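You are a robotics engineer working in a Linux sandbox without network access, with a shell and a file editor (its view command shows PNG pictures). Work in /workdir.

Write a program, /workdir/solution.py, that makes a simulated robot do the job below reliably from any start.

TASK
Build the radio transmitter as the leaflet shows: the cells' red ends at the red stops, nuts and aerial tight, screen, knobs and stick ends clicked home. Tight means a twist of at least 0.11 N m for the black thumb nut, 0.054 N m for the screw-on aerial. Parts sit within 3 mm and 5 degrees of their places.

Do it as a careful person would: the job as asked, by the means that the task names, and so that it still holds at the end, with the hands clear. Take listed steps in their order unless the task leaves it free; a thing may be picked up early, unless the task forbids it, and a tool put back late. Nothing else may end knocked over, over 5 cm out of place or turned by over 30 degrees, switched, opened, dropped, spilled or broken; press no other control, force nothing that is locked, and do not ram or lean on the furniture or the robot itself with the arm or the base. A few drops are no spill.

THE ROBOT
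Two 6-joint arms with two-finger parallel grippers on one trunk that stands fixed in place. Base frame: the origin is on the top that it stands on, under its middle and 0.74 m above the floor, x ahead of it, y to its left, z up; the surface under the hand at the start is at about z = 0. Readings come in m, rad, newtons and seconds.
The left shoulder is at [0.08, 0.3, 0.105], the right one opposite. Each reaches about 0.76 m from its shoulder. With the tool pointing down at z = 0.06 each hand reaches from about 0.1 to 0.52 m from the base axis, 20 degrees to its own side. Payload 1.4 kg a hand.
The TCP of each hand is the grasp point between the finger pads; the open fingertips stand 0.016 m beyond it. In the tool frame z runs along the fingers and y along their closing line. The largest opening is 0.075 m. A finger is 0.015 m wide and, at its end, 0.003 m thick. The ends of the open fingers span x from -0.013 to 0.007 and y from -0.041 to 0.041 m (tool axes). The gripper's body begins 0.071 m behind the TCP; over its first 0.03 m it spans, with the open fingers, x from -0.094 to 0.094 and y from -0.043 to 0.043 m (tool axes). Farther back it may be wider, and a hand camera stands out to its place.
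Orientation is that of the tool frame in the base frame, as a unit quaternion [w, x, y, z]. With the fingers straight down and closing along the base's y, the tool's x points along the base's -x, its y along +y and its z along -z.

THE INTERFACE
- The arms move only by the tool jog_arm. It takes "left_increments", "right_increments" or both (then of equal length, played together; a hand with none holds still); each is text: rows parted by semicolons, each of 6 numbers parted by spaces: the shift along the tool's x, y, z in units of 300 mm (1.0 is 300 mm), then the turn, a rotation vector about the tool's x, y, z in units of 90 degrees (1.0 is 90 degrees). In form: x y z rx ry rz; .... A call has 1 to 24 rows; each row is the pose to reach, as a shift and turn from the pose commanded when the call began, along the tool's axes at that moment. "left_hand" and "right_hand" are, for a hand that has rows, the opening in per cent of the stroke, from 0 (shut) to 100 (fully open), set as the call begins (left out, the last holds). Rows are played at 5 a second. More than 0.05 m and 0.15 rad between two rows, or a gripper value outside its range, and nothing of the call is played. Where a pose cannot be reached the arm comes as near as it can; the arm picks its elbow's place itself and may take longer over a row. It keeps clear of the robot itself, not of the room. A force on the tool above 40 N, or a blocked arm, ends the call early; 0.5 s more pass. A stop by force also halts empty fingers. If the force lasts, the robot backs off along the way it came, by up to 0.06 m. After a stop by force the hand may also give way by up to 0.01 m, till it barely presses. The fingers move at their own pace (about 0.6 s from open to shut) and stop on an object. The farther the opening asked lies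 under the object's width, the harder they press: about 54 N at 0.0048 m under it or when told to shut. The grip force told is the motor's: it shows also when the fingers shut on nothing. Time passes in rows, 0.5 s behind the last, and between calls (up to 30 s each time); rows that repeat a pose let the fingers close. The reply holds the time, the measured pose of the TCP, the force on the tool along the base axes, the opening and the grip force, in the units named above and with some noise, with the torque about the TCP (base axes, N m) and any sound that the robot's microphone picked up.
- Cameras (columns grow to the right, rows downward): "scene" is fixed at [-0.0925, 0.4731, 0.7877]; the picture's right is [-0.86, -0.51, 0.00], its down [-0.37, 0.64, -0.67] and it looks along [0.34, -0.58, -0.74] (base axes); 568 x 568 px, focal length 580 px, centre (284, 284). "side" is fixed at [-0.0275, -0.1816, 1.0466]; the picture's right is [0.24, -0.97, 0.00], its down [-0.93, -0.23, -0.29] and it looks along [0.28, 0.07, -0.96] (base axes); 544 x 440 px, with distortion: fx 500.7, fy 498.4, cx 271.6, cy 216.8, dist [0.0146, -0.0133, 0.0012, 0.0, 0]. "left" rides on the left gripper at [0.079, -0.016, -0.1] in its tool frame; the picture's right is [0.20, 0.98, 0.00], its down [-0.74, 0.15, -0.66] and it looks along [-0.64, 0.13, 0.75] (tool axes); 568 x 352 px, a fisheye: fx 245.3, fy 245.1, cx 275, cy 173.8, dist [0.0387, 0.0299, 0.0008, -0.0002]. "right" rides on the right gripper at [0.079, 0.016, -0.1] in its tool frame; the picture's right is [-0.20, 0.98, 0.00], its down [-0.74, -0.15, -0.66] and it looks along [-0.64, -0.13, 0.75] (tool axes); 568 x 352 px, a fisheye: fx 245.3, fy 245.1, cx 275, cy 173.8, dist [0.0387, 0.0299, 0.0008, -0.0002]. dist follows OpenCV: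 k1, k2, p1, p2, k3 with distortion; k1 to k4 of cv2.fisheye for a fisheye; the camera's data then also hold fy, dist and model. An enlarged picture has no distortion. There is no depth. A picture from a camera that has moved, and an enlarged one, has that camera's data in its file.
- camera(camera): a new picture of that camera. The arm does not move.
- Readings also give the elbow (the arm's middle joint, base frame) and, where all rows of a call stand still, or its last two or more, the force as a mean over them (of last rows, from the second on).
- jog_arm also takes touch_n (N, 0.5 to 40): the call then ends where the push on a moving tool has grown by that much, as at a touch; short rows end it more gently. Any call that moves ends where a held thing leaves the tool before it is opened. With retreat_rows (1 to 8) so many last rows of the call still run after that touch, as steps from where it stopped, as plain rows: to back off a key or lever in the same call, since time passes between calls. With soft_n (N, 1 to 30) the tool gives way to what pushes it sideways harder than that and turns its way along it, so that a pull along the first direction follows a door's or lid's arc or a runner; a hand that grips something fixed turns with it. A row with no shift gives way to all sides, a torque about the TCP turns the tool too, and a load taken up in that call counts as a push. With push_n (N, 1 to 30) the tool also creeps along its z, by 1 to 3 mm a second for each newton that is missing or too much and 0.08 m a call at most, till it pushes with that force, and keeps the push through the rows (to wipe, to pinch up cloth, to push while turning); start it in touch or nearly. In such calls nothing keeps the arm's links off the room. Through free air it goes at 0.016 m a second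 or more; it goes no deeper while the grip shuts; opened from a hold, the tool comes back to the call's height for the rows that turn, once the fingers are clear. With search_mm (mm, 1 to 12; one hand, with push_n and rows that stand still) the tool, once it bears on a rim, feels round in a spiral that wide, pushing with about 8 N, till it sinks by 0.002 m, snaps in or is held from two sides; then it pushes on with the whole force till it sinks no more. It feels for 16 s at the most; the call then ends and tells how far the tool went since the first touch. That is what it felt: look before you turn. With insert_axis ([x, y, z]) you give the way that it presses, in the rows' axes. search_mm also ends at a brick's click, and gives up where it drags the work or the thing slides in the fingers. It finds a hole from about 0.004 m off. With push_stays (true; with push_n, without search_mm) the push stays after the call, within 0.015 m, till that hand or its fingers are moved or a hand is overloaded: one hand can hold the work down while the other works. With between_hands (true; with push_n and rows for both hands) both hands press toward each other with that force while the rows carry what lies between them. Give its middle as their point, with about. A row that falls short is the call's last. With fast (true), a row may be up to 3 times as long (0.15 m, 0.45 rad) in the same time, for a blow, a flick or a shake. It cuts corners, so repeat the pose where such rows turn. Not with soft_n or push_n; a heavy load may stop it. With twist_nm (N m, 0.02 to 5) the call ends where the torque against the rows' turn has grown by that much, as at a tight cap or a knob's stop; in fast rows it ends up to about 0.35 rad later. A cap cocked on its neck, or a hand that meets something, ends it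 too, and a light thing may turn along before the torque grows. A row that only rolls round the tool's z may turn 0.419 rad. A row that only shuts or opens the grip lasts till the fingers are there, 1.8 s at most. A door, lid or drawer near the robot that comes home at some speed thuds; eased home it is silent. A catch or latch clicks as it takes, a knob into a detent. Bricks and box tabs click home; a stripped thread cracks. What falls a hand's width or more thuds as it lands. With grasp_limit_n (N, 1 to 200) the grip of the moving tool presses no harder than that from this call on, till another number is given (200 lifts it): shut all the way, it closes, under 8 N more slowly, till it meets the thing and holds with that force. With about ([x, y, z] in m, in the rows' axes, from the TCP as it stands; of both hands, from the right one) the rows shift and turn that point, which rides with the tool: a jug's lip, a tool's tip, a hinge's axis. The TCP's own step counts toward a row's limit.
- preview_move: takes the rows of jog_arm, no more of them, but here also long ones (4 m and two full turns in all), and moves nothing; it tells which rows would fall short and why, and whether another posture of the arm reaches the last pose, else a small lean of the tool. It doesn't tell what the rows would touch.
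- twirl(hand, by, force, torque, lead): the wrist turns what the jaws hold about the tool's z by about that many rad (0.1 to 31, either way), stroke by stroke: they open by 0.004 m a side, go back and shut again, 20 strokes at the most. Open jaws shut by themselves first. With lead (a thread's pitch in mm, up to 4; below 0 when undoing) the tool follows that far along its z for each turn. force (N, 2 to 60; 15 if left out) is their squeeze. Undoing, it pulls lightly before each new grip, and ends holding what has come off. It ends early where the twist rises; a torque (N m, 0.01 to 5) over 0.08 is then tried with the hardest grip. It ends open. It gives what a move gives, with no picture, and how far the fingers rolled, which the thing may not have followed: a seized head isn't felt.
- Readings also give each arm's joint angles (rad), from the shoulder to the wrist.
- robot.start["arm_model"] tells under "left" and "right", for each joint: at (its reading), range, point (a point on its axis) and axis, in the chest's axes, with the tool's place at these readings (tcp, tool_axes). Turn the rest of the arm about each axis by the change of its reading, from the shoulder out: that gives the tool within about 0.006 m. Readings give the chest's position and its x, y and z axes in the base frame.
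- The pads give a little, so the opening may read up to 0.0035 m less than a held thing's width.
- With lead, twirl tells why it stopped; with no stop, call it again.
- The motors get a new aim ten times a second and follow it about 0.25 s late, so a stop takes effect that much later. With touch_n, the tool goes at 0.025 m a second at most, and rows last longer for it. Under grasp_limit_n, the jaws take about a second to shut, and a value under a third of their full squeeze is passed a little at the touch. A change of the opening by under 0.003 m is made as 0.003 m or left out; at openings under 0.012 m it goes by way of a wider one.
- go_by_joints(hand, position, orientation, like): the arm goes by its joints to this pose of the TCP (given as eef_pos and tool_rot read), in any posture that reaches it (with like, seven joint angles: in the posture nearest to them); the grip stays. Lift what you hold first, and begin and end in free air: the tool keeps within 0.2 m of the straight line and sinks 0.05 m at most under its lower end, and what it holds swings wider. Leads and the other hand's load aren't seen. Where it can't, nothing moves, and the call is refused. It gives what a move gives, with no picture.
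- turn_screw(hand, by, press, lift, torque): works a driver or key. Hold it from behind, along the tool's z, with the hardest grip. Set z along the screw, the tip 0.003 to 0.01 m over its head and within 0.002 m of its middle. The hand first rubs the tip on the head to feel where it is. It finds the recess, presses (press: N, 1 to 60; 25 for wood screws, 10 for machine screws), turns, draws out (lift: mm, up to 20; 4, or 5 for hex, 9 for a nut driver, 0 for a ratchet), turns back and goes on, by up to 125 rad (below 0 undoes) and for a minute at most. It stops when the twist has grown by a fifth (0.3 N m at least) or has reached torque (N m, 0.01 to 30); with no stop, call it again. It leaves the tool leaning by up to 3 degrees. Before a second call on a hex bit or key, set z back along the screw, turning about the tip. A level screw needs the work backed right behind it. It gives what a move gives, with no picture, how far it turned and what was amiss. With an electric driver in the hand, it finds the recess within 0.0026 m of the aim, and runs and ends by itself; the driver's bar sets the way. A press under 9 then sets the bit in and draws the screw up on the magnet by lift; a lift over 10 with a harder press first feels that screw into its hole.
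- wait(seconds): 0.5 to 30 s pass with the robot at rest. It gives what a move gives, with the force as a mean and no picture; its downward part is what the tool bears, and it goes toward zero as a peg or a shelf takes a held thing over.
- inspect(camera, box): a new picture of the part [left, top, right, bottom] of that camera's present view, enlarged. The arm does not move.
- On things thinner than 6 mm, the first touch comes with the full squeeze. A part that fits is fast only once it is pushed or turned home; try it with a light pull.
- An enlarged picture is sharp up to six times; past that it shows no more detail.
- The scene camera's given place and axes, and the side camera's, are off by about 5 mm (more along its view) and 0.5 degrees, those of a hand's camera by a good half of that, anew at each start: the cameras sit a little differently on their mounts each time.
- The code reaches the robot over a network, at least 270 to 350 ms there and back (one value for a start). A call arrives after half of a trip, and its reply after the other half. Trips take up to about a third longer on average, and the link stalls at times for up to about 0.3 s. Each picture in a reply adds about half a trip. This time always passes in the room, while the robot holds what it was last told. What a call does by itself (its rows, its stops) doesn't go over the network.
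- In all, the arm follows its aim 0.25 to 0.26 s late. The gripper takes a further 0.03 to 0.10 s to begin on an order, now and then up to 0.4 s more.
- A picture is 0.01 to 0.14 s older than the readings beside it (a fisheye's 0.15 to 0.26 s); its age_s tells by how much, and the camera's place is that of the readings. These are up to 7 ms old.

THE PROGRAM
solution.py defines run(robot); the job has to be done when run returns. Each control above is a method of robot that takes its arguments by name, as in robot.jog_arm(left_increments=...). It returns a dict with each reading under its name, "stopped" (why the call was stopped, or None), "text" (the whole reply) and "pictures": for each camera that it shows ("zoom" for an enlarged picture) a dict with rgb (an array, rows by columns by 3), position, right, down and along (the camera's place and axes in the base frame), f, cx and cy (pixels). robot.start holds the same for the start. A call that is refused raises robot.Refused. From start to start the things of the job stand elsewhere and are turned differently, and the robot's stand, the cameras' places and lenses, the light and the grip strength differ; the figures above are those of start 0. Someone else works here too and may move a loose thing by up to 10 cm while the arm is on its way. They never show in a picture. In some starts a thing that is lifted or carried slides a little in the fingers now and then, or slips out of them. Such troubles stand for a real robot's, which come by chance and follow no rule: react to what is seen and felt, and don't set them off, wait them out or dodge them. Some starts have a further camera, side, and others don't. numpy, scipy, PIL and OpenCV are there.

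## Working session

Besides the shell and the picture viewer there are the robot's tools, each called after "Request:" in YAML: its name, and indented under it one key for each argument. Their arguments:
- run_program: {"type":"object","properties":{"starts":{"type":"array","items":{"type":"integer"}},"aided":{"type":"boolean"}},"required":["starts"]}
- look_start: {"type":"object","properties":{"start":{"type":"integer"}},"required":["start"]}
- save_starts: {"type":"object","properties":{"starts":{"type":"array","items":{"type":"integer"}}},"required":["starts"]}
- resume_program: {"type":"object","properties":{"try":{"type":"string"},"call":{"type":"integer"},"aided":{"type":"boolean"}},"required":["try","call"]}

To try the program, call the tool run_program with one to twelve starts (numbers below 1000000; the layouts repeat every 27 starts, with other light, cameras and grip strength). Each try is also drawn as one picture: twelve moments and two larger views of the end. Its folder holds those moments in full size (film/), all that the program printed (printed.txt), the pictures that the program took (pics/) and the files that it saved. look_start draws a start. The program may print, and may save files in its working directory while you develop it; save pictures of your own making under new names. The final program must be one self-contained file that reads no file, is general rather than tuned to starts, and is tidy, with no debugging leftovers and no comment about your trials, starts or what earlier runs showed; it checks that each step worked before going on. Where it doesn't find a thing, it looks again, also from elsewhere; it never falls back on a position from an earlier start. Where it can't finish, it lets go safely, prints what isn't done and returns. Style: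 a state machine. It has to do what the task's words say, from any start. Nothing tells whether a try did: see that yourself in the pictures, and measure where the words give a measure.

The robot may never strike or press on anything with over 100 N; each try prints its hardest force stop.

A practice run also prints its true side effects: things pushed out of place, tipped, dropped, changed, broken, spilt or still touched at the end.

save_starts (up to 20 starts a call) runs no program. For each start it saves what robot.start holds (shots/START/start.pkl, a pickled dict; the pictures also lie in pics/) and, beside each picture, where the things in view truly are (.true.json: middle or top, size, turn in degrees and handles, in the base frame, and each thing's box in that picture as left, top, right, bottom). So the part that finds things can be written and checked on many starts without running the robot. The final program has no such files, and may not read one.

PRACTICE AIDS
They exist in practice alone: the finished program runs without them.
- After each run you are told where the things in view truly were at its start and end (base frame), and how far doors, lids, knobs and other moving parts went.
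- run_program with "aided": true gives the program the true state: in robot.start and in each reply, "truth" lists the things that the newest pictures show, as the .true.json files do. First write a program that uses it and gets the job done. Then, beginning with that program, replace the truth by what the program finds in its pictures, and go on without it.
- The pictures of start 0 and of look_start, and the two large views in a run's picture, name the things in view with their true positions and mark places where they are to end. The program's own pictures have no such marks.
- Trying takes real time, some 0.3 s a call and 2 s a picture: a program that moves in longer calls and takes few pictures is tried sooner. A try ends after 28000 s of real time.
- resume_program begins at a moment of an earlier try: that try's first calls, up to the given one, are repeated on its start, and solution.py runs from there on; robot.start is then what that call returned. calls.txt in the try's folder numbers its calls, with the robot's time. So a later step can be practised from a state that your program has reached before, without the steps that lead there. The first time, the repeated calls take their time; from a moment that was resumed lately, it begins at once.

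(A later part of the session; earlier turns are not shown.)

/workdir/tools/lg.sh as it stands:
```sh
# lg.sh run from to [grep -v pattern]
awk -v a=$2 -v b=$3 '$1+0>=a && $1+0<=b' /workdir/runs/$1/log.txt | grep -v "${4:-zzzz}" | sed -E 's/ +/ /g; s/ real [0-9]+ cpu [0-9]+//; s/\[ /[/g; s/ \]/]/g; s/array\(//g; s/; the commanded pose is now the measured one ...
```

Request:
run_program:
  starts: [135,136,113,114,115,116,118,119]
  aided: true

```text
start 135: the program ran to its end; ended at 1860 s after 927 calls; force stops 0; side effects: none; picture: runs/021_start135/film.png
truly, at the start (base frame, m): transmitter back shell middle [0.172, 0.077, 0.026], turned -153.0 degrees; transmitter face shell middle [0.392, 0.077, 0.019], turned 92.0 degrees; main board middle [0.469, 0.205, 0.019], turned 176.0 degrees; radio module middle [0.347, -0.427, 0.023], turned 154.0 degrees; red stick gimbal middle [0.364, -0.088, 0.025], turned 10.0 degrees; toggle unit middle [0.17, -0.354, 0.026], turned 164.0 degrees; green round cell middle [0.152, -0.281, 0.009], turned 106.0 degrees; blue stick gimbal middle [0.249, 0.284, 0.025], turned -97.0 degrees; toggle unit middle [0.464, -0.289, 0.026], turned -157.0 degrees; green round cell middle [0.298, -0.179, 0.013], turned -95.0 degrees; display screen middle [0.35, -0.168, 0.01], turned -84.0 degrees; black thumb nut middle [0.323, -0.307, 0.009], turned -97.0 degrees; silver stick end middle [0.238, -0.37, 0.007], turned 10.0 degrees; yellow knob middle [0.468, -0.126, 0.008], turned 91.0 degrees; black thumb nut middle [0.26, -0.414, 0.009], turned -72.0 degrees; silver stick end middle [0.172, -0.527, 0.007], turned -44.0 degrees
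truly, at the end (base frame, m): transmitter back shell middle [0.186, 0.083, 0.026], turned -140.0 degrees; transmitter face shell middle [0.185, 0.083, 0.037], turned -140.0 degrees; main board middle [0.167, 0.104, 0.033], turned -141.0 degrees; radio module middle [0.218, 0.044, 0.027], turned -142.0 degrees; red stick gimbal middle [0.227, 0.099, 0.029], turned 40.0 degrees; toggle unit middle [0.265, 0.082, 0.03], turned -50.0 degrees; green round cell middle [0.123, 0.103, 0.02], turned -140.0 degrees; blue stick gimbal middle [0.162, 0.045, 0.029], turned -141.0 degrees; toggle unit middle [0.172, 0.005, 0.03], turned 40.0 degrees; green round cell middle [0.178, 0.148, 0.02], turned -140.0 degrees; display screen middle [0.167, 0.104, 0.026], turned -141.0 degrees; black thumb nut middle [0.241, 0.133, 0.055], turned 135.0 degrees; silver stick end middle [0.227, 0.099, 0.056], turned 115.0 degrees; yellow knob middle [0.209, 0.138, 0.049], turned 168.0 degrees; black thumb nut middle [0.126, 0.038, 0.05], turned 8.0 degrees; silver stick end middle [0.162, 0.045, 0.056], turned -32.0 degrees

start 136: the program ran to its end; ended at 1634 s after 881 calls; force stops 0; side effects: none; picture: runs/021_start136/film.png
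truly, at the start (base frame, m): transmitter back shell middle [0.291, 0.053, 0.026], turned -90.0 degrees; transmitter face shell middle [0.416, 0.235, 0.019], turned 3.0 degrees; main board middle [0.131, 0.159, 0.019], turned 18.0 degrees; radio module middle [0.489, -0.257, 0.023], turned -103.0 degrees; red stick gimbal middle [0.473, 0.081, 0.025], turned 80.0 degrees; toggle unit middle [0.161, 0.013, 0.026], turned -42.0 degrees; green round cell middle [0.145, -0.141, 0.012], turned -11.0 degrees; blue stick gimbal middle [0.28, 0.305, 0.025], turned 121.0 degrees; toggle unit middle [0.437, -0.019, 0.026], turned -22.0 degrees; green round cell middle [0.294, -0.129, 0.009], turned 110.0 degrees; display screen middle [0.37, -0.114, 0.01], turned 134.0 degrees; black thumb nut middle [0.426, -0.177, 0.009], turned -102.0 degrees; silver stick end middle [0.119, -0.233, 0.007], turned -80.0 degrees; yellow knob middle [0.485, -0.11, 0.008], turned -98.0 degrees; black thumb nut middle [0.337, -0.232, 0.009], turned -11.0 degrees; silver stick end middle [0.311, -0.326, 0.007], turned -44.0 degrees
truly, at the end (base frame, m): transmitter back shell middle [0.292, 0.052, 0.026], turned -90.0 degrees; transmitter face shell middle [0.292, 0.051, 0.038], turned -90.0 degrees; main board middle [0.264, 0.052, 0.033], turned -89.0 degrees; radio module middle [0.343, 0.052, 0.027], turned -90.0 degrees; red stick gimbal middle [0.306, 0.093, 0.029], turned 90.0 degrees; toggle unit middle [0.344, 0.112, 0.03], turned 0.0 degrees; green round cell middle [0.237, 0.016, 0.02], turned -90.0 degrees; blue stick gimbal middle [0.307, 0.011, 0.029], turned 90.0 degrees; toggle unit middle [0.344, -0.008, 0.03], turned -89.0 degrees; green round cell middle [0.237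, 0.087, 0.02], turned -90.0 degrees; display screen middle [0.264, 0.052, 0.026], turned -89.0 degrees; black thumb nut middle [0.288, 0.126, 0.051], turned 60.0 degrees; silver stick end middle [0.119, -0.233, 0.007], turned -80.0 degrees; yellow knob middle [0.128, -0.023, 0.008], turned -135.0 degrees; black thumb nut middle [0.289, -0.023, 0.051], turned -114.0 degrees; silver stick end middle [0.311, -0.326, 0.007], turned -44.0 degrees
Not done: knob, knob, stick end, stick end, aerial - the knob could not be put in

start 113: the program ran to its end; ended at 1813 s after 910 calls; force stops 0; side effects: none; picture: runs/021_start113/film.png
truly, at the start (base frame, m): transmitter back shell middle [0.291, 0.153, 0.026], turned -90.0 degrees; transmitter face shell middle [0.353, 0.354, 0.019], turned -3.0 degrees; main board middle [0.135, 0.506, 0.019], turned 3.0 degrees; radio module middle [0.322, -0.193, 0.023], turned 100.0 degrees; red stick gimbal middle [0.41, 0.593, 0.025], turned -19.0 degrees; toggle unit middle [0.193, 0.051, 0.026], turned 130.0 degrees; green round cell middle [0.105, 0.004, 0.009], turned -117.0 degrees; blue stick gimbal middle [0.354, 0.497, 0.025], turned 141.0 degrees; toggle unit middle [0.277, -0.13, 0.026], turned -137.0 degrees; green round cell middle [0.232, -0.128, 0.009], turned -14.0 degrees; display screen middle [0.357, -0.037, 0.01], turned 159.0 degrees; black thumb nut middle [0.474, -0.127, 0.009], turned -51.0 degrees; silver stick end middle [0.12, -0.061, 0.007], turned 21.0 degrees; yellow knob middle [0.456, 0.0, 0.008], turned -85.0 degrees; black thumb nut middle [0.395, -0.127, 0.009], turned -112.0 degrees; silver stick end middle [0.111, -0.235, 0.007], turned -67.0 degrees
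truly, at the end (base frame, m): transmitter back shell middle [0.292, 0.151, 0.026], turned -90.0 degrees; transmitter face shell middle [0.292, 0.151, 0.037], turned -90.0 degrees; main board middle [0.264, 0.151, 0.033], turned -90.0 degrees; radio module middle [0.344, 0.152, 0.027], turned 90.0 degrees; red stick gimbal middle [0.306, 0.194, 0.029], turned -179.0 degrees; toggle unit middle [0.344, 0.212, 0.03], turned -90.0 degrees; green round cell middle [0.237, 0.187, 0.02], turned -90.0 degrees; blue stick gimbal middle [0.306, 0.11, 0.029], turned 90.0 degrees; toggle unit middle [0.345, 0.092, 0.03], turned -90.0 degrees; green round cell middle [0.237, 0.116, 0.02], turned -90.0 degrees; display screen middle [0.264, 0.151, 0.026], turned -91.0 degrees; black thumb nut middle [0.29, 0.077, 0.05], turned 172.0 degrees; silver stick end middle [0.306, 0.194, 0.056], turned 68.0 degrees; yellow knob middle [0.265, 0.205, 0.049], turned -139.0 degrees; black thumb nut middle [0.289, 0.226, 0.05], turned 42.0 degrees; silver stick end middle [0.111, -0.235, 0.007], turned -67.0 degrees
Not done: stick end, aerial - the stick end could not be put in

start 114: the program ran to its end; ended at 1338 s after 640 calls; force stops 0; side effects: none; picture: runs/021_start114/film.png
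truly, at the start (base frame, m): transmitter back shell middle [0.291, -0.047, 0.026], turned -90.0 degrees; transmitter face shell middle [0.334, 0.174, 0.019], turned -83.0 degrees; main board middle [0.298, 0.35, 0.019], turned 159.0 degrees; radio module middle [0.435, -0.156, 0.023], turned 163.0 degrees; red stick gimbal middle [0.451, -0.071, 0.025], turned -5.0 degrees; toggle unit middle [0.114, -0.113, 0.026], turned -107.0 degrees; green round cell middle [0.176, -0.31, 0.009], turned 163.0 degrees; blue stick gimbal middle [0.105, -0.037, 0.025], turned 20.0 degrees; toggle unit middle [0.467, -0.325, 0.026], turned -129.0 degrees; green round cell middle [0.273, -0.197, 0.013], turned -65.0 degrees; display screen middle [0.349, -0.217, 0.01], turned 27.0 degrees; black thumb nut middle [0.32, -0.326, 0.009], turned 144.0 degrees; silver stick end middle [0.344, -0.37, 0.007], turned -62.0 degrees; yellow knob middle [0.418, -0.205, 0.008], turned 10.0 degrees; black thumb nut middle [0.338, -0.465, 0.009], turned 155.0 degrees; silver stick end middle [0.098, -0.455, 0.007], turned -83.0 degrees
truly, at the end (base frame, m): transmitter back shell middle [0.287, -0.044, 0.026], turned -94.0 degrees; transmitter face shell middle [0.287, -0.043, 0.039], turned -93.0 degrees; main board middle [0.26, -0.042, 0.033], turned -94.0 degrees; radio module middle [0.338, -0.047, 0.027], turned 86.0 degrees; red stick gimbal middle [0.305, -0.003, 0.029], turned 86.0 degrees; toggle unit middle [0.344, 0.013, 0.03], turned -4.0 degrees; green round cell middle [0.23, -0.076, 0.02], turned -94.0 degrees; blue stick gimbal middle [0.299, -0.086, 0.029], turned -4.0 degrees; toggle unit middle [0.335, -0.107, 0.03], turned -93.0 degrees; green round cell middle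 [0.235, -0.005, 0.02], turned -94.0 degrees; display screen middle [0.26, -0.042, 0.026], turned -93.0 degrees; black thumb nut middle [0.289, 0.031, 0.05], turned -137.0 degrees; silver stick end middle [0.344, -0.37, 0.007], turned -62.0 degrees; yellow knob middle [0.418, -0.205, 0.008], turned 10.0 degrees; black thumb nut middle [0.131, -0.133, 0.009], turned -107.0 degrees; silver stick end middle [0.098, -0.455, 0.007], turned -83.0 degrees
Not done: thumb nut, knob, knob, stick end, stick end, aerial - the thumb nut could not be put in

start 115: the program ran to its end; ended at 578 s after 321 calls; force stops 0; side effects: none; picture: runs/021_start115/film.png
truly, at the start (base frame, m): transmitter back shell middle [0.262, 0.046, 0.026], turned 5.0 degrees; transmitter face shell middle [0.398, 0.335, 0.019], turned 79.0 degrees; main board middle [0.159, 0.332, 0.019], turned 72.0 degrees; radio module middle [0.545, -0.217, 0.023], turned 22.0 degrees; red stick gimbal middle [0.257, 0.326, 0.025], turned -48.0 degrees; toggle unit middle [0.223, -0.274, 0.026], turned -160.0 degrees; green round cell middle [0.199, -0.099, 0.011], turned -25.0 degrees; blue stick gimbal middle [0.26, 0.438, 0.025], turned -62.0 degrees; toggle unit middle [0.468, 0.059, 0.026], turned -172.0 degrees; green round cell middle [0.294, -0.079, 0.013], turned -102.0 degrees; display screen middle [0.355, -0.146, 0.01], turned -89.0 degrees; black thumb nut middle [0.444, -0.127, 0.009], turned 33.0 degrees; silver stick end middle [0.138, -0.219, 0.007], turned -53.0 degrees; yellow knob middle [0.466, -0.07, 0.008], turned 16.0 degrees; black thumb nut middle [0.324, -0.224, 0.009], turned 13.0 degrees; silver stick end middle [0.293, -0.274, 0.007], turned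 126.0 degrees
truly, at the end (base frame, m): transmitter back shell middle [0.262, 0.046, 0.026], turned 5.0 degrees; transmitter face shell middle [0.398, 0.335, 0.019], turned 79.0 degrees; main board middle [0.265, 0.018, 0.033], turned 4.0 degrees; radio module middle [0.545, -0.217, 0.023], turned 22.0 degrees; red stick gimbal middle [0.257, 0.326, 0.025], turned -48.0 degrees; toggle unit middle [0.318, 0.103, 0.03], turned 5.0 degrees; green round cell middle [0.302, -0.007, 0.02], turned 5.0 degrees; blue stick gimbal middle [0.26, 0.438, 0.025], turned -62.0 degrees; toggle unit middle [0.198, 0.093, 0.03], turned -175.0 degrees; green round cell middle [0.231, -0.012, 0.02], turned 5.0 degrees; display screen middle [0.265, 0.018, 0.026], turned 4.0 degrees; black thumb nut middle [0.444, -0.127, 0.009], turned 33.0 degrees; silver stick end middle [0.138, -0.219, 0.007], turned -53.0 degrees; yellow knob middle [0.466, -0.07, 0.008], turned 16.0 degrees; black thumb nut middle [0.324, -0.224, 0.009], turned 13.0 degrees; silver stick end middle [0.293, -0.274, 0.007], turned 126.0 degrees
Not done: module, red gimbal, blue gimbal, face shell, thumb nut, thumb nut, knob, knob, stick end, stick end, aerial - the module could not be put in

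start 116: the program ran to its end; ended at 2035 s after 953 calls; force stops 0; side effects: none; picture: runs/021_start116/film.png
truly, at the start (base frame, m): transmitter back shell middle [0.233, 0.154, 0.026], turned 44.0 degrees; transmitter face shell middle [0.407, 0.366, 0.019], turned -1.0 degrees; main board middle [0.395, 0.508, 0.019], turned -170.0 degrees; radio module middle [0.16, -0.06, 0.023], turned 128.0 degrees; red stick gimbal middle [0.429, 0.197, 0.025], turned -15.0 degrees; toggle unit middle [0.228, -0.115, 0.026], turned -23.0 degrees; green round cell middle [0.233, -0.006, 0.013], turned -95.0 degrees; blue stick gimbal middle [0.28, 0.496, 0.025], turned -117.0 degrees; toggle unit middle [0.251, -0.308, 0.026], turned 5.0 degrees; green round cell middle [0.281, -0.009, 0.013], turned -95.0 degrees; display screen middle [0.446, 0.129, 0.01], turned -7.0 degrees; black thumb nut middle [0.273, -0.127, 0.009], turned 6.0 degrees; silver stick end middle [0.28, -0.177, 0.007], turned 48.0 degrees; yellow knob middle [0.415, -0.009, 0.008], turned 37.0 degrees; black thumb nut middle [0.355, -0.155, 0.009], turned -119.0 degrees; silver stick end middle [0.217, -0.262, 0.007], turned -130.0 degrees
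truly, at the end (base frame, m): transmitter back shell middle [0.234, 0.154, 0.026], turned 45.0 degrees; transmitter face shell middle [0.234, 0.153, 0.037], turned 45.0 degrees; main board middle [0.254, 0.134, 0.033], turned 45.0 degrees; radio module middle [0.197, 0.19, 0.027], turned -136.0 degrees; red stick gimbal middle [0.194, 0.134, 0.029], turned -45.0 degrees; toggle unit middle [0.154, 0.148, 0.03], turned 45.0 degrees; green round cell middle [0.248, 0.09, 0.02], turned 45.0 degrees; blue stick gimbal middle [0.253, 0.194, 0.029], turned -135.0 degrees; toggle unit middle [0.239, 0.232, 0.03], turned 135.0 degrees; green round cell middle [0.297, 0.14, 0.02], turned 45.0 degrees; display screen middle [0.254, 0.134, 0.026], turned 45.0 degrees; black thumb nut middle [0.183, 0.099, 0.05], turned -91.0 degrees; silver stick end middle [0.194, 0.134, 0.056], turned 27.0 degrees; yellow knob middle [0.216, 0.095, 0.049], turned -74.0 degrees; black thumb nut middle [0.288, 0.205, 0.05], turned -33.0 degrees; silver stick end middle [0.253, 0.194, 0.056], turned 175.0 degrees

start 118: the program ran to its end; ended at 2438 s after 1161 calls; force stops 0; side effects: none; picture: runs/021_start118/film.png
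truly, at the start (base frame, m): transmitter back shell middle [0.291, 0.053, 0.026], turned -90.0 degrees; transmitter face shell middle [0.372, 0.324, 0.019], turned 167.0 degrees; main board middle [0.421, 0.09, 0.019], turned -76.0 degrees; radio module middle [0.541, -0.14, 0.023], turned 15.0 degrees; red stick gimbal middle [0.108, 0.146, 0.025], turned -69.0 degrees; toggle unit middle [0.418, -0.038, 0.026], turned 25.0 degrees; green round cell middle [0.138, -0.093, 0.009], turned -112.0 degrees; blue stick gimbal middle [0.135, 0.006, 0.025], turned -116.0 degrees; toggle unit middle [0.402, -0.135, 0.026], turned 111.0 degrees; green round cell middle [0.295, -0.118, 0.013], turned -86.0 degrees; display screen middle [0.356, -0.146, 0.01], turned -107.0 degrees; black thumb nut middle [0.447, -0.088, 0.009], turned -130.0 degrees; silver stick end middle [0.229, -0.188, 0.007], turned 3.0 degrees; yellow knob middle [0.47, -0.041, 0.008], turned -34.0 degrees; black thumb nut middle [0.274, -0.284, 0.009], turned 119.0 degrees; silver stick end middle [0.338, -0.333, 0.007], turned -122.0 degrees
truly, at the end (base frame, m): transmitter back shell middle [0.293, 0.046, 0.026], turned -94.0 degrees; transmitter face shell middle [0.292, 0.046, 0.037], turned -94.0 degrees; main board middle [0.265, 0.047, 0.033], turned -94.0 degrees; radio module middle [0.343, 0.042, 0.027], turned 86.0 degrees; red stick gimbal middle [0.31, 0.086, 0.029], turned -94.0 degrees; toggle unit middle [0.349, 0.101, 0.03], turned 86.0 degrees; green round cell middle [0.235, 0.014, 0.02], turned -94.0 degrees; blue stick gimbal middle [0.304, 0.003, 0.029], turned 176.0 degrees; toggle unit middle [0.34, -0.018, 0.03], turned -3.0 degrees; green round cell middle [0.24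, 0.085, 0.02], turned -94.0 degrees; display screen middle [0.265, 0.047, 0.026], turned -94.0 degrees; black thumb nut middle [0.295, 0.12, 0.05], turned -74.0 degrees; silver stick end middle [0.31, 0.086, 0.056], turned 170.0 degrees; yellow knob middle [0.269, 0.101, 0.049], turned -150.0 degrees; black thumb nut middle [0.284, -0.028, 0.05], turned 53.0 degrees; silver stick end middle [0.304, 0.003, 0.056], turned -87.0 degrees

start 119: the program did not end by itself; ended at 376 s after 184 calls; force stops 0; side effects: tx screen is still touched; picture: runs/021_start119/film.png
truly, at the start (base frame, m): transmitter back shell middle [0.291, -0.047, 0.026], turned -90.0 degrees; transmitter face shell middle [0.39, 0.205, 0.019], turned -97.0 degrees; main board middle [0.464, 0.391, 0.019], turned -34.0 degrees; radio module middle [0.42, -0.435, 0.023], turned -156.0 degrees; red stick gimbal middle [0.21, 0.102, 0.025], turned 40.0 degrees; toggle unit middle [0.283, 0.085, 0.026], turned -25.0 degrees; green round cell middle [0.035, -0.114, 0.009], turned -64.0 degrees; blue stick gimbal middle [0.157, 0.204, 0.025], turned -40.0 degrees; toggle unit middle [0.258, -0.282, 0.026], turned -37.0 degrees; green round cell middle [0.289, -0.211, 0.013], turned -99.0 degrees; display screen middle [0.364, -0.214, 0.01], turned -65.0 degrees; black thumb nut middle [0.326, -0.31, 0.009], turned -51.0 degrees; silver stick end middle [0.221, -0.373, 0.007], turned 138.0 degrees; yellow knob middle [0.441, -0.02, 0.008], turned -154.0 degrees; black thumb nut middle [0.338, -0.373, 0.009], turned -1.0 degrees; silver stick end middle [0.109, -0.454, 0.007], turned 36.0 degrees
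truly, at the end (base frame, m): transmitter back shell middle [0.291, -0.048, 0.026], turned -90.0 degrees; transmitter face shell middle [0.39, 0.205, 0.019], turned -97.0 degrees; main board middle [0.263, -0.048, 0.033], turned -90.0 degrees; radio module middle [0.42, -0.435, 0.023], turned -156.0 degrees; red stick gimbal middle [0.21, 0.102, 0.025], turned 40.0 degrees; toggle unit middle [0.283, 0.085, 0.026], turned -25.0 degrees; green round cell middle [0.035, -0.114, 0.009], turned -64.0 degrees; blue stick gimbal middle [0.157, 0.204, 0.025], turned -40.0 degrees; toggle unit middle [0.258, -0.282, 0.026], turned -37.0 degrees; green round cell middle [0.289, -0.211, 0.013], turned -99.0 degrees; display screen middle [0.263, -0.048, 0.027], turned -90.0 degrees; black thumb nut middle [0.326, -0.31, 0.009], turned -51.0 degrees; silver stick end middle [0.221, -0.373, 0.007], turned 138.0 degrees; yellow knob middle [0.441, -0.02, 0.008], turned -154.0 degrees; black thumb nut middle [0.338, -0.373, 0.009], turned -1.0 degrees; silver stick end middle [0.109, -0.454, 0.007], turned 36.0 degrees
```

```bash
cd /workdir; python tools/sumlog.py 021 | sed -E 's/[0-9]+:[a-z ]+ cagCAIP?k\([-0-9.]+\) \| //g' | cut -c1-900; tail -5 runs/021_start119/log.txt | cut -c1-250; tail -3 runs/021_start119/calls.txt; cat runs/021_start119/printed.txt | tail -5
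```

```text
021_start113 0:board [wake][calibrate][survey] | 279:module cagdcagCAIk(1.1) | 414:thumb n cagdcagCAISrTk(0.8){0.81 -0.3 -0.1 -0.5 -1.0 2.9 -1.2} | 507:thumb n cagCAISrTrTrTrTrTrTrTrTrTrTrTrTrTrTk(1.5) | 779:stick e ca!orccagdcagdcagCAIPk(-2.0) | 846:stick e ca!orcca!orcca!orcca!orcca!orcca!orcca!orcc!noplan[reconsider]ca!orcca!orcca!orcca!orcca!orcca!orcc!noplan[reconsider]ca!orcca!orcca!orcca!orcca!orcca!orcca!orcca!orcc!noplan[reconsider][withdraw] 910 1812.5 end real 3537 cpu 145
    Not done: stick end, aerial - the stick end could not be put in
021_start114 0:board [wake][calibrate][survey] | 174:cell cagdcagCAIk(4.8) | 220:cell cagdcagCAIk(5.7) | 454:thumb n cagCAISrTrTrTrTrTrTrTk(1.4) | 578:thumb n cagC?[track][reroute]C?[track][reroute]C?[track][reroute]C?[track][reroute]C?[track][reroute]C?[track][reroute]C?[track][reroute]C?[track][put_aside]d[withdraw] 640 1337.8 end real 2550 cpu 121
    Not done: thumb nut, knob, knob, stick end, stick end, aerial - the thumb nut could not be put in
021_start115 0:board [wake][calibrate][survey]!nogo | 176:cell cagCAIk(4.2){0.90 -1.5 0.1 1.2 -0.3 0.5 -0.0} | 305:module c!noplan[reconsider]c!noplan[reconsider]c!noplan[reconsider]c!noplan[reconsider]c!noplan[reconsider]c!noplan[reconsider][withdraw] 321  577.5 end real 1232 cpu 92
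    Not done: module, red gimbal, blue gimbal, face shell, thumb nut, thumb nut, knob, knob, stick end, stick end, aerial - the module could not be put in
021_start116 0:board [wake][calibrate][survey] | 261:toggle cagdcagCAIk(0.8) | 419:thumb n cagCAISrTk(-0.4) | 522:thumb n cagdcagCAISrTk(3.4) | 651:knob cagdcagCAIPk(-1.2) | 718:stick e cagdcagCAIPk(0.4){0.71 0.6 1.4 0.0 0.0 2.3 0.4} | 782:stick e ca!nogocagdcagdcagCAIPk(-0.6) | 854:aerial cagdcagCAISrTk(-0.9) | 952: c[withdraw] 953 2034.5 end real 3698 cpu 118
    
021_start118 0:board [wake][calibrate][survey] | 288:module cagdcagCAIk(1.4) | 421:thumb n cagdcagCAISrTk(3.3) | 517:thumb n cagCAISrTk(-0.3) | 678:stick e cagcagcagcagdcagdcagCA[retry](12.2)CAIPk(-1.2) | 794:stick e cagdcagdca[search]!nogo!STOP937!nogocagCAIPk(-1.3) | 1045:aerial cagdcagdcagCAISrTk(-1.9) | 1160: c[withdraw] 1161 2437.7 end real 4189 cpu 151
    
021_start119 0:board [wake][calibrate][survey] | 164:screen cagCAIP
    
021_start135 0:board [wake][calibrate][survey] | 185:cell cagdcagCAIk(4.4) | 229:cell cagdcagCAIk(5.4) | 410:face sh cagC!nogo!nogoAIk(1.6) | 444:thumb n cagCAISrT?k(-2.5)?{0.28 1.0 1.0 11.4 -1.2 1.6 0.0} | 487:thumb n cagC?[track][reroute]CAISrTrTk(3.1) | 647:stick e cagdcagdca?[search]cagCAIPk(-4.0) | 739:stick e cagcagcagdcagdcagCAIPk(-2.5) | 833:aerial cagdcagCAISrTk(-1.3) | 926: c[withdraw] 927 1859.8 end real 3401 cpu 133
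    
021_start136 0:board [wake][calibrate][survey] | 335:red gim cagdcagCAIk(0.8) | 438:thumb n cagdcagCAISrTk(1.5) | 526:thumb n cagCAISrTk(2.3) | 593:knob cagCAIP!STOP621[retry](-0.3)CAIP!STOP639[retry](-1.2)[put_aside]dcagCAIP[retry](-6.2)CAIP[retry](-6.4)[put_aside]dcagCAIP[retry](-5.8)CAIP[retry](-6.3)[put_aside]dcagCAIP[retry](-6.2)CAIP[retry](-6.3)[put_aside]dcagCAIP[retry](-6.9)CAIP[retry](-6.6)[put_aside]dc[withdraw] 881 1633.9 end real 3379 cpu 110
    Not done: knob, knob, stick end, stick end, aerial - the knob could not be put in
 180  369.1    glide [ 0.22 -0.   -5.  ] left [ 0.88 -0.03  0.46  0.04 -0.34 -0.08]
 181  370.6    glide [ 0.89 -0.03 -4.34] left [ 0.25  0.38 -0.68 -0.04  0.06  0.02]
 182  372.4    press 2.5 [-0.43  0.45  1.48  0.12  0.02  0.12]
 182  372.4 == push screen pat 0.97 real 445 cpu 47 h 1.5
 183  374.1    press 10 [-1.13  1.37  0.86  0.29  0.18  0.13]
182 372.4 s jog_arm
183 374.1 s jog_arm
184 375.9 s jog_arm
```

```bash
cd /workdir; ls -la --time-style=full-iso runs/021_start119 | head -20; ls -la --time-style=full-iso runs/021_start11[3-8]/printed.txt runs/021_start13*/printed.txt; free -m; nproc; df -h /workdir /tmp | cat; du -sh runs; dmesg 2>/dev/null | tail -5
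```

```text
total 1468
drwxr-xr-x  6 agent agent    4096 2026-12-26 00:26:55.606089015 +0000 .
drwxr-xr-x 52 agent agent    4096 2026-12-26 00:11:01.966048792 +0000 ..
-rw-r--r--  1 agent agent    3548 1970-01-01 00:00:00.000000000 +0000 calls.txt
-rw-r--r--  1 agent agent    7717 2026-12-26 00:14:18.592777327 +0000 chart036.png
-rw-r--r--  1 agent agent    7168 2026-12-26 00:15:30.893908271 +0000 chart047.png
-rw-r--r--  1 agent agent    6900 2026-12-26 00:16:45.804330281 +0000 chart060.png
drwxr-xr-x  2 agent agent    4096 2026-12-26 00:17:47.030065876 +0000 ck
drwxr-xr-x  2 agent agent    4096 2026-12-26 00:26:55.586089014 +0000 film
-rw-r--r--  1 agent agent 1282173 1970-01-01 00:00:00.000000000 +0000 film.png
drwxr-xr-x  2 agent agent    4096 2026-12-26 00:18:15.972934184 +0000 fits
-rw-r--r--  1 agent agent   16497 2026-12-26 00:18:29.442067665 +0000 log.txt
drwxr-xr-x  2 agent agent    4096 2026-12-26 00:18:17.638645546 +0000 pics
-rw-r--r--  1 agent agent       0 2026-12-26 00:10:59.563595210 +0000 printed.txt
-rw-r--r--  1 agent agent  137112 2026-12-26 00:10:58.937288602 +0000 solution.py
-rw-r--r-- 1 agent agent  64 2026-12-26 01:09:25.358196559 +0000 runs/021_start113/printed.txt
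-rw-r--r-- 1 agent agent  98 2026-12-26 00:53:01.106155045 +0000 runs/021_start114/printed.txt
-rw-r--r-- 1 agent agent 151 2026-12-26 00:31:29.078100549 +0000 runs/021_start115/printed.txt
-rw-r--r-- 1 agent agent   0 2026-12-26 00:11:02.484101459 +0000 runs/021_start116/printed.txt
-rw-r--r-- 1 agent agent   0 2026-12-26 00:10:32.434145786 +0000 runs/021_start118/printed.txt
-rw-r--r-- 1 agent agent   0 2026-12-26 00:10:32.217188190 +0000 runs/021_start135/printed.txt
-rw-r--r-- 1 agent agent  82 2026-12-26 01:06:47.322299602 +0000 runs/021_start136/printed.txt
               total        used        free      shared  buff/cache   available
Mem:            3984         376        2901          13         947        3607
Swap:              0           0           0
2
Filesystem      Size  Used Avail Use% Mounted on
/dev/vda        252G  7.9G   74G  10% /
/dev/vda        252G  7.9G   74G  10% /
5.9G	runs
```

View /workdir/runs/021_start119/film.png

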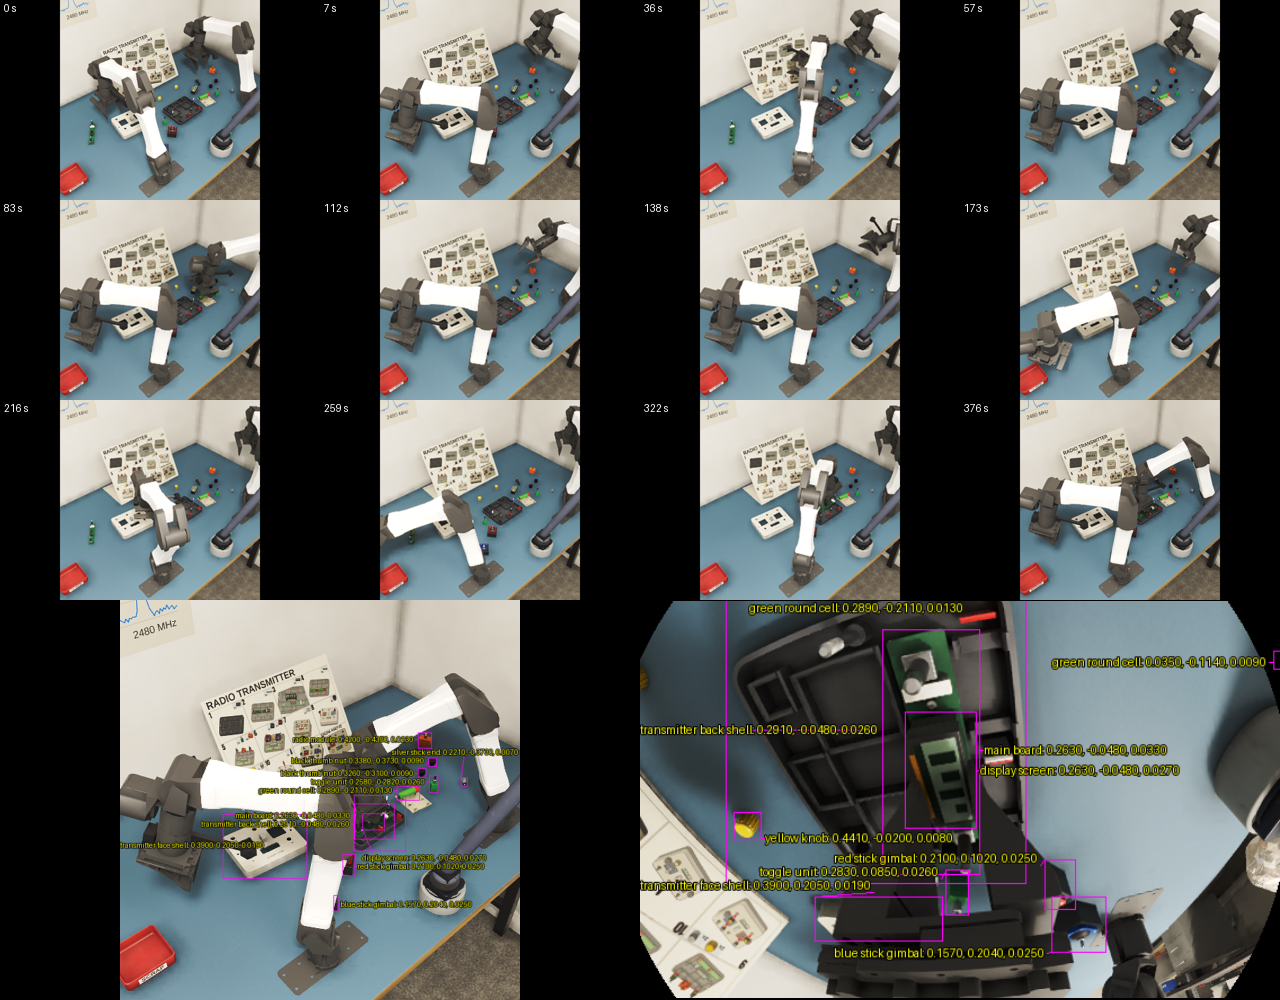

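```bash
cd /workdir; bash tools/lg.sh 021_start135 418 500 "take_aim" 200 | cut -c1-200
```

```text
418 glide [0.15 -0.64 -14.71] left [-0.75 -0.52 -0.67 -0.01 0.06 0.07]
419 glide [-0.75 -0.52 -0.67] left [-0. 0.46 -1.09 0. 0. 0.04]
420 glide [-0. 0.46 -1.09] left [1.21 -0.2 -0.31 0.04 -0.11 -0.22]
421 jog_arm right {'right_hand': 0.0} F [-0.4, -1.0, 0.3] T 0.04 op 0.011 53.8 
422 glide [0. 0. 25.] left [0.53 0.96 0.59 0.18 -0.12 0.12]
423 pic 108 load face shell True 0.849 off [0.82 0.01 0.49 0.04 0.11 -0.01] 
423 == carry face shell pat 0.97
423 NOGO right [0.04 -0. 0.11]
423 NOGO right [0.04 0.05 0.13]
424 travel right 7 q [0.98 0.62 1.09 1.15 -0.34 -1.] left [1.98 1.69 -3.23 -0.08 -0.43 0.31]
425 pic 109 locate back shell True 0.729 435 moved [0.33 2.5 0.28 0.03 0.02 -0.09] z 0.0 tilt 0.03
426 travel right 4 q [1.28 0.29 1.52 0.97 -0.27 -0.7] left [-0.3 0.96 1.55 0.63 0.15 0.12]
427 pic 110 load face shell True 0.883 off [0.76 0.19 0.52 -0.27 -0.07 0.14] 
427 == align face shell pat 0.97
428 glide [-1.03 1.19 -25.91] left [-0.46 1.08 -0.53 0.27 -0.12 0.04]
429 pic 111 load face shell True 0.883 off [0.75 0.16 0.51 -0.28 -0.08 0.14] 
430 glide [-0.5 1.06 -0.55] left [-0.92 -0.04 0.82 -0.09 0.05 -0.04]
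431 glide [-0.92 -0.04 0.82] left [-0.27 0.17 1.26 0.17 0.07 -0.02]
432 glide [-0.27 0.17 1.26] left [0.02 1.26 1.59 0.34 -0.09 -0.06]
433 glide [0.02 1.26 1.59] left [0.55 0.73 1.29 0.45 -0.25 -0.13]
433 == insert face shell pat 0.97
434 glide [0.55 0.73 -5.] left [0.05 1.19 0.95 0.41 0.06 0.3]
435 glide [0.04 1.19 -5.] left [0.25 0.49 -0.82 -0.01 0.06 -0.07]
436 glide [0.25 0.49 -5.] left [-0.09 1.01 0.7 -0.01 0.04 -0.12]
437 glide [-0.09 1.01 -3.38] left [0.19 0.38 -1.04 -0. 0.06 0.24]
438 glide [0.19 0.38 -1.04] left [0.22 0.37 -0.94 -0. -0.01 -0.06]
439 glide [0.22 0.37 -0.94] left [0.18 0.47 -1.01 -0.09 0.05 -0.04]
440 press 2.5 [-1.25 -0.8 1.59 0.2 0.27 -0.09]
440 == check face shell pat 0.97 h 1.6
443 glide [0. 0. 30.] left [-0.16 -0.07 -0.59 -0.45 0.14 -0.11]
444 pic 112 locate back shell True 0.68 168 moved [-1.19 0.09 0.07 -0.05 -0.01 -0.12] z 0.1 tilt 0.03
444 seated? face shell 0.837 [-0.02 0. 1.29 1.11 0.4 -0.09]
444 == choose thumb nut pat 1.00
444 plan thumb nut [0.31 -0.31 0.01] 2 0.0s [('right', 0, '', 22, 36, 0.0, [0.31, -0.31, 0.])), ('right', 0, '', 22, 36, 0.43, [0.23, 0.11, 0.04]))]
444 == approach thumb nut pat 0.97
448 travel right 2 q [-0.04 0.05 1.92 1.07 -0.03 -0.03] left [1.32 0.16 -0.79 -0.11 0.18 -0.38]
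449 pic 113 locate thumb nut True 0.73 285 moved [1.43 -1.41 1.24 -0.22 -0.13 2.6] z 1.2 tilt 0.24
449 merit 0.787
449 == grasp thumb nut pat 0.97
450 glide [2.68 -1.59 -45.59] left [0.4 -0.42 -0.88 0.21 0.25 -0.23]
451 glide [0.4 -0.42 -14.88] left [-0.07 0.34 -0.54 0.19 0.37 0.03]
452 jog_arm right {'right_hand': 0.0} F [0.0, 0.9, -0.6] T 0.0 op 0.021 53.8 
453 glide [0. 0. 25.] left [0.22 0.21 0.03 -0.02 0.23 -0.11]
454 pic 114 load thumb nut True 0.605 off [0.21 -0.01 -0.83 -0.04 -0.49 0.13] 
454 == carry thumb nut pat 0.97
455 travel right 5 q [1.1 0.66 1.06 1.31 -0.03 1.71] left [-1.64 -2.21 -0.92 -0.32 0.27 0.17]
456 pic 115 load thumb nut True 0.63 off [0.06 -0.05 -0.58 0.1 -0.25 0.12] 
456 pic 115 locate face shell True 0.751 143 moved [1.14 -0.82 -0.48 0.04 0.14 -0.25] z 17.8 tilt 0.14
456 guide back shell 0.825 19 [0.32 -0.26 0.02 0.02 0. -0.2]
456 == align thumb nut pat 0.97
457 glide [-0.68 -3.44 -2.64] left [-0.55 -0.47 2.05 0.03 0.02 0.08]
458 glide [-0.55 -0.47 -4.1] left [-0.07 -0.46 1.46 0.11 -0.01 0.09]
459 pic 116 load thumb nut True 0.671 off [-0.04 -0.12 -0.23 -0.21 1.16 0.09] 
459 pic 116 locate face shell True 0.755 136 moved [-0.21 0.51 0.02 -0.06 -0.05 -0.01] z 17.8 tilt 0.10
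459 guide back shell 0.0 6 [0. 0. 0. 0. 0. 0.]
460 glide [-0.8 0.66 1.85] left [-0.17 -0.62 -1.51 -0.19 0.2 -0.21]
461 glide [-0.17 -0.62 -1.51] left [0.32 -0.26 1.73 0.07 -0.15 -0.03]
462 glide [0.32 -0.26 1.73] left [-0.43 0.47 1.62 -0.01 -0. 0.2]
463 glide [-0.43 0.47 1.62] left [-0.06 -0.64 -1.29 -0.1 0.06 0.09]
463 == insert thumb nut pat 0.97
464 glide [-0.07 -0.64 -5.] left [0.47 0.06 -0.01 -0.04 -0.07 0.1]
465 glide [0.47 0.06 -5.] left [1.27 -0.55 0.55 -0.26 -0.37 0.05]
466 glide [1.26 -0.56 -4.25] left [1.05 -0.43 -3.72 -0.33 -0.24 -0.09]
467 press 2.5 [-1.44 -0.3 4.08 0.44 0.2 0.04]
467 == start_thread thumb nut pat 0.97 h 4.1
467 == run_down thumb nut pat 0.97
468 stroke 2 by 0.27 left [0.94 0.75 -1.6 0.11 0.05 -0.32]
469 stroke 13 by -3.04 left [-0.5 -0.75 -2.79 -0.59 0.28 0.01]
470 jog_arm right {'twist_nm': 0.12, 'right_hand': 0.0} F [2.0, 7.5, 3.9] T -0.05 op 0.021 53.8 STOP stopped in row 9 (right hand): the torque grew by the amount asked
470 stroke 23 by 0.67 left [-3.25 -8.66 -1.22 -0.13 3.71 -143.09]
470 == tighten thumb nut pat 0.97
472 stroke 2 by -0.02 left [-1.69 -5.67 -1.26 -1.77 0.43 0.06]
473 pic 117 locate face shell False 0.334 314 moved [0. 0. 0. 0. 0. 0.] z 17.8 tilt 0.10
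474 stroke 2 by -0.00 left [-1.69 -5.67 -1.31 -1.61 0.44 0.]
475 jog_arm right {'right_hand': 0.0} F [0.9, -0.3, -0.4] T -0.02 op 0.021 54.5 
476 press 8 [3.03 7.55 1.53 -0.65 -0.77 128.34]
477 jog_arm right {'twist_nm': 0.2, 'right_hand': 0.0} F [1.3, 4.1, 2.8] T -0.07 op 0.021 54.0 STOP stopped in row 4 (right hand): the torque grew by the amount asked
477 stroke 20 by 0.07 left [-4.7 -7.78 -1.37 -1.91 2.03 -35.58]
479 stroke 2 by -0.07 left [-0.08 -2.3 3.74 -0.48 -0.02 -0.08]
480 jog_arm right {'right_hand': 0.0} F [-2.4, -7.0, 0.3] T 0.03 op 0.02 54.0 
481 press 8 [1.86 4.16 -3.73 -0.36 0.49 128.6]
482 jog_arm right {'twist_nm': 0.2, 'right_hand': 0.0} F [2.7, 5.8, 3.8] T -0.07 op 0.02 53.9 STOP stopped in row 5 (right hand): the torque grew by the amount asked
482 stroke 20 by 0.07 left [-5.1 -7.99 4.23 -1.93 1.5 -35.56]
482 == check thumb nut pat 0.97 h -2.5
486 glide [0. 0. 30.] left [-9.24 -31.93 5.61 -8.33 2.39 -0.19]
487 pic 118 locate face shell False 0.229 198 moved [0. 0. 0. 0. 0. 0.] z 17.8 tilt 0.10
487 seated? thumb nut 0.282 [1.01 1.03 11.37 -1.16 1.59 0.02]
487 == choose thumb nut pat 1.00
487 plan thumb nut [0.25 -0.42 0.01] 2 0.0s [('right', 0, '', 22, 36, 0.01, [0.25, -0.42, 0.])), ('right', 0, '', 22, 36, 0.0, [0.1 , 0.04, 0.04]))]
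487 == approach thumb nut pat 0.97
492 travel right 2 q [-0.6 -0.06 2.03 1.07 -0.02 0.12] left [0.82 -0.74 -0.81 0.53 0.14 0.08]
493 pic 119 locate thumb nut True 0.678 290 moved [2.14 -1.92 1.03 -0.22 -0. 5.41] z 1.1 tilt 0.22
493 merit 0.754
493 == grasp thumb nut pat 0.97
494 glide [2.75 -2.88 -45.72] left [-0.08 0.08 -0.45 -0.18 -0.09 0.01]
495 glide [-0.08 0.08 -14.45] left [-0.25 0.32 -0.22 0.03 0.2 -0.01]
496 jog_arm right {'right_hand': 0.0} F [-0.2, -0.8, -0.1] T -0.02 op 0.021 54.5 
497 glide [0. 0. 25.] left [-0.36 0.17 -0.57 -0.01 -0. -0.06]
498 pic 120 load thumb nut True 0.597 off [0.52 0.04 -1.98 -0.11 -0.88 -0.02] 
498 == carry thumb nut pat 0.97
499 travel right 5 q [1.5 0.46 1.38 1.2 -0.03 0.01] left [0.99 -0.03 -0.53 -0.35 -0.11 -0.12]
500 pic 121 load thumb nut True 0.647 off [0.28 -0.07 -1.44 -0.26 0.78 0.02] SLID
500 pic 121 locate face shell False 0.264 226 moved [0. 0. 0. 0. 0. 0.] z 17.8 tilt 0.10
500 == track thumb nut pat 0.97
```

```bash
cd /workdir; wc -l src/*; ls runs | tail -30; free -m
```

```text
      0 src/__pycache__
     95 src/a_head.py
    165 src/b_shapes.py
    264 src/c_parts.py
    157 src/d_vision.py
    206 src/e_arm.py
    123 src/f_world.py
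    197 src/g_hand.py
    203 src/h_plan.py
    212 src/i_look.py
    192 src/j_find.py
    617 src/m_job.py
    169 src/z_dev.py
   2600 total
011_start10
011_start13
011_start14
011_start15
012_start15
013_start14
014_start13
014_start14
014_start15
014_start8
015_start15
016_start13
016_start15
016_start4
016_start9
017_start4
018_start4
019_start4
020_start108
020_start109
020_start110
020_start111
021_start113
021_start114
021_start115
021_start116
021_start118
021_start119
021_start135
021_start136
               total        used        free      shared  buff/cache   available
Mem:            3984         378        2935          13         911        3606
Swap:              0           0           0wc: src/__pycache__: Is a directory
```

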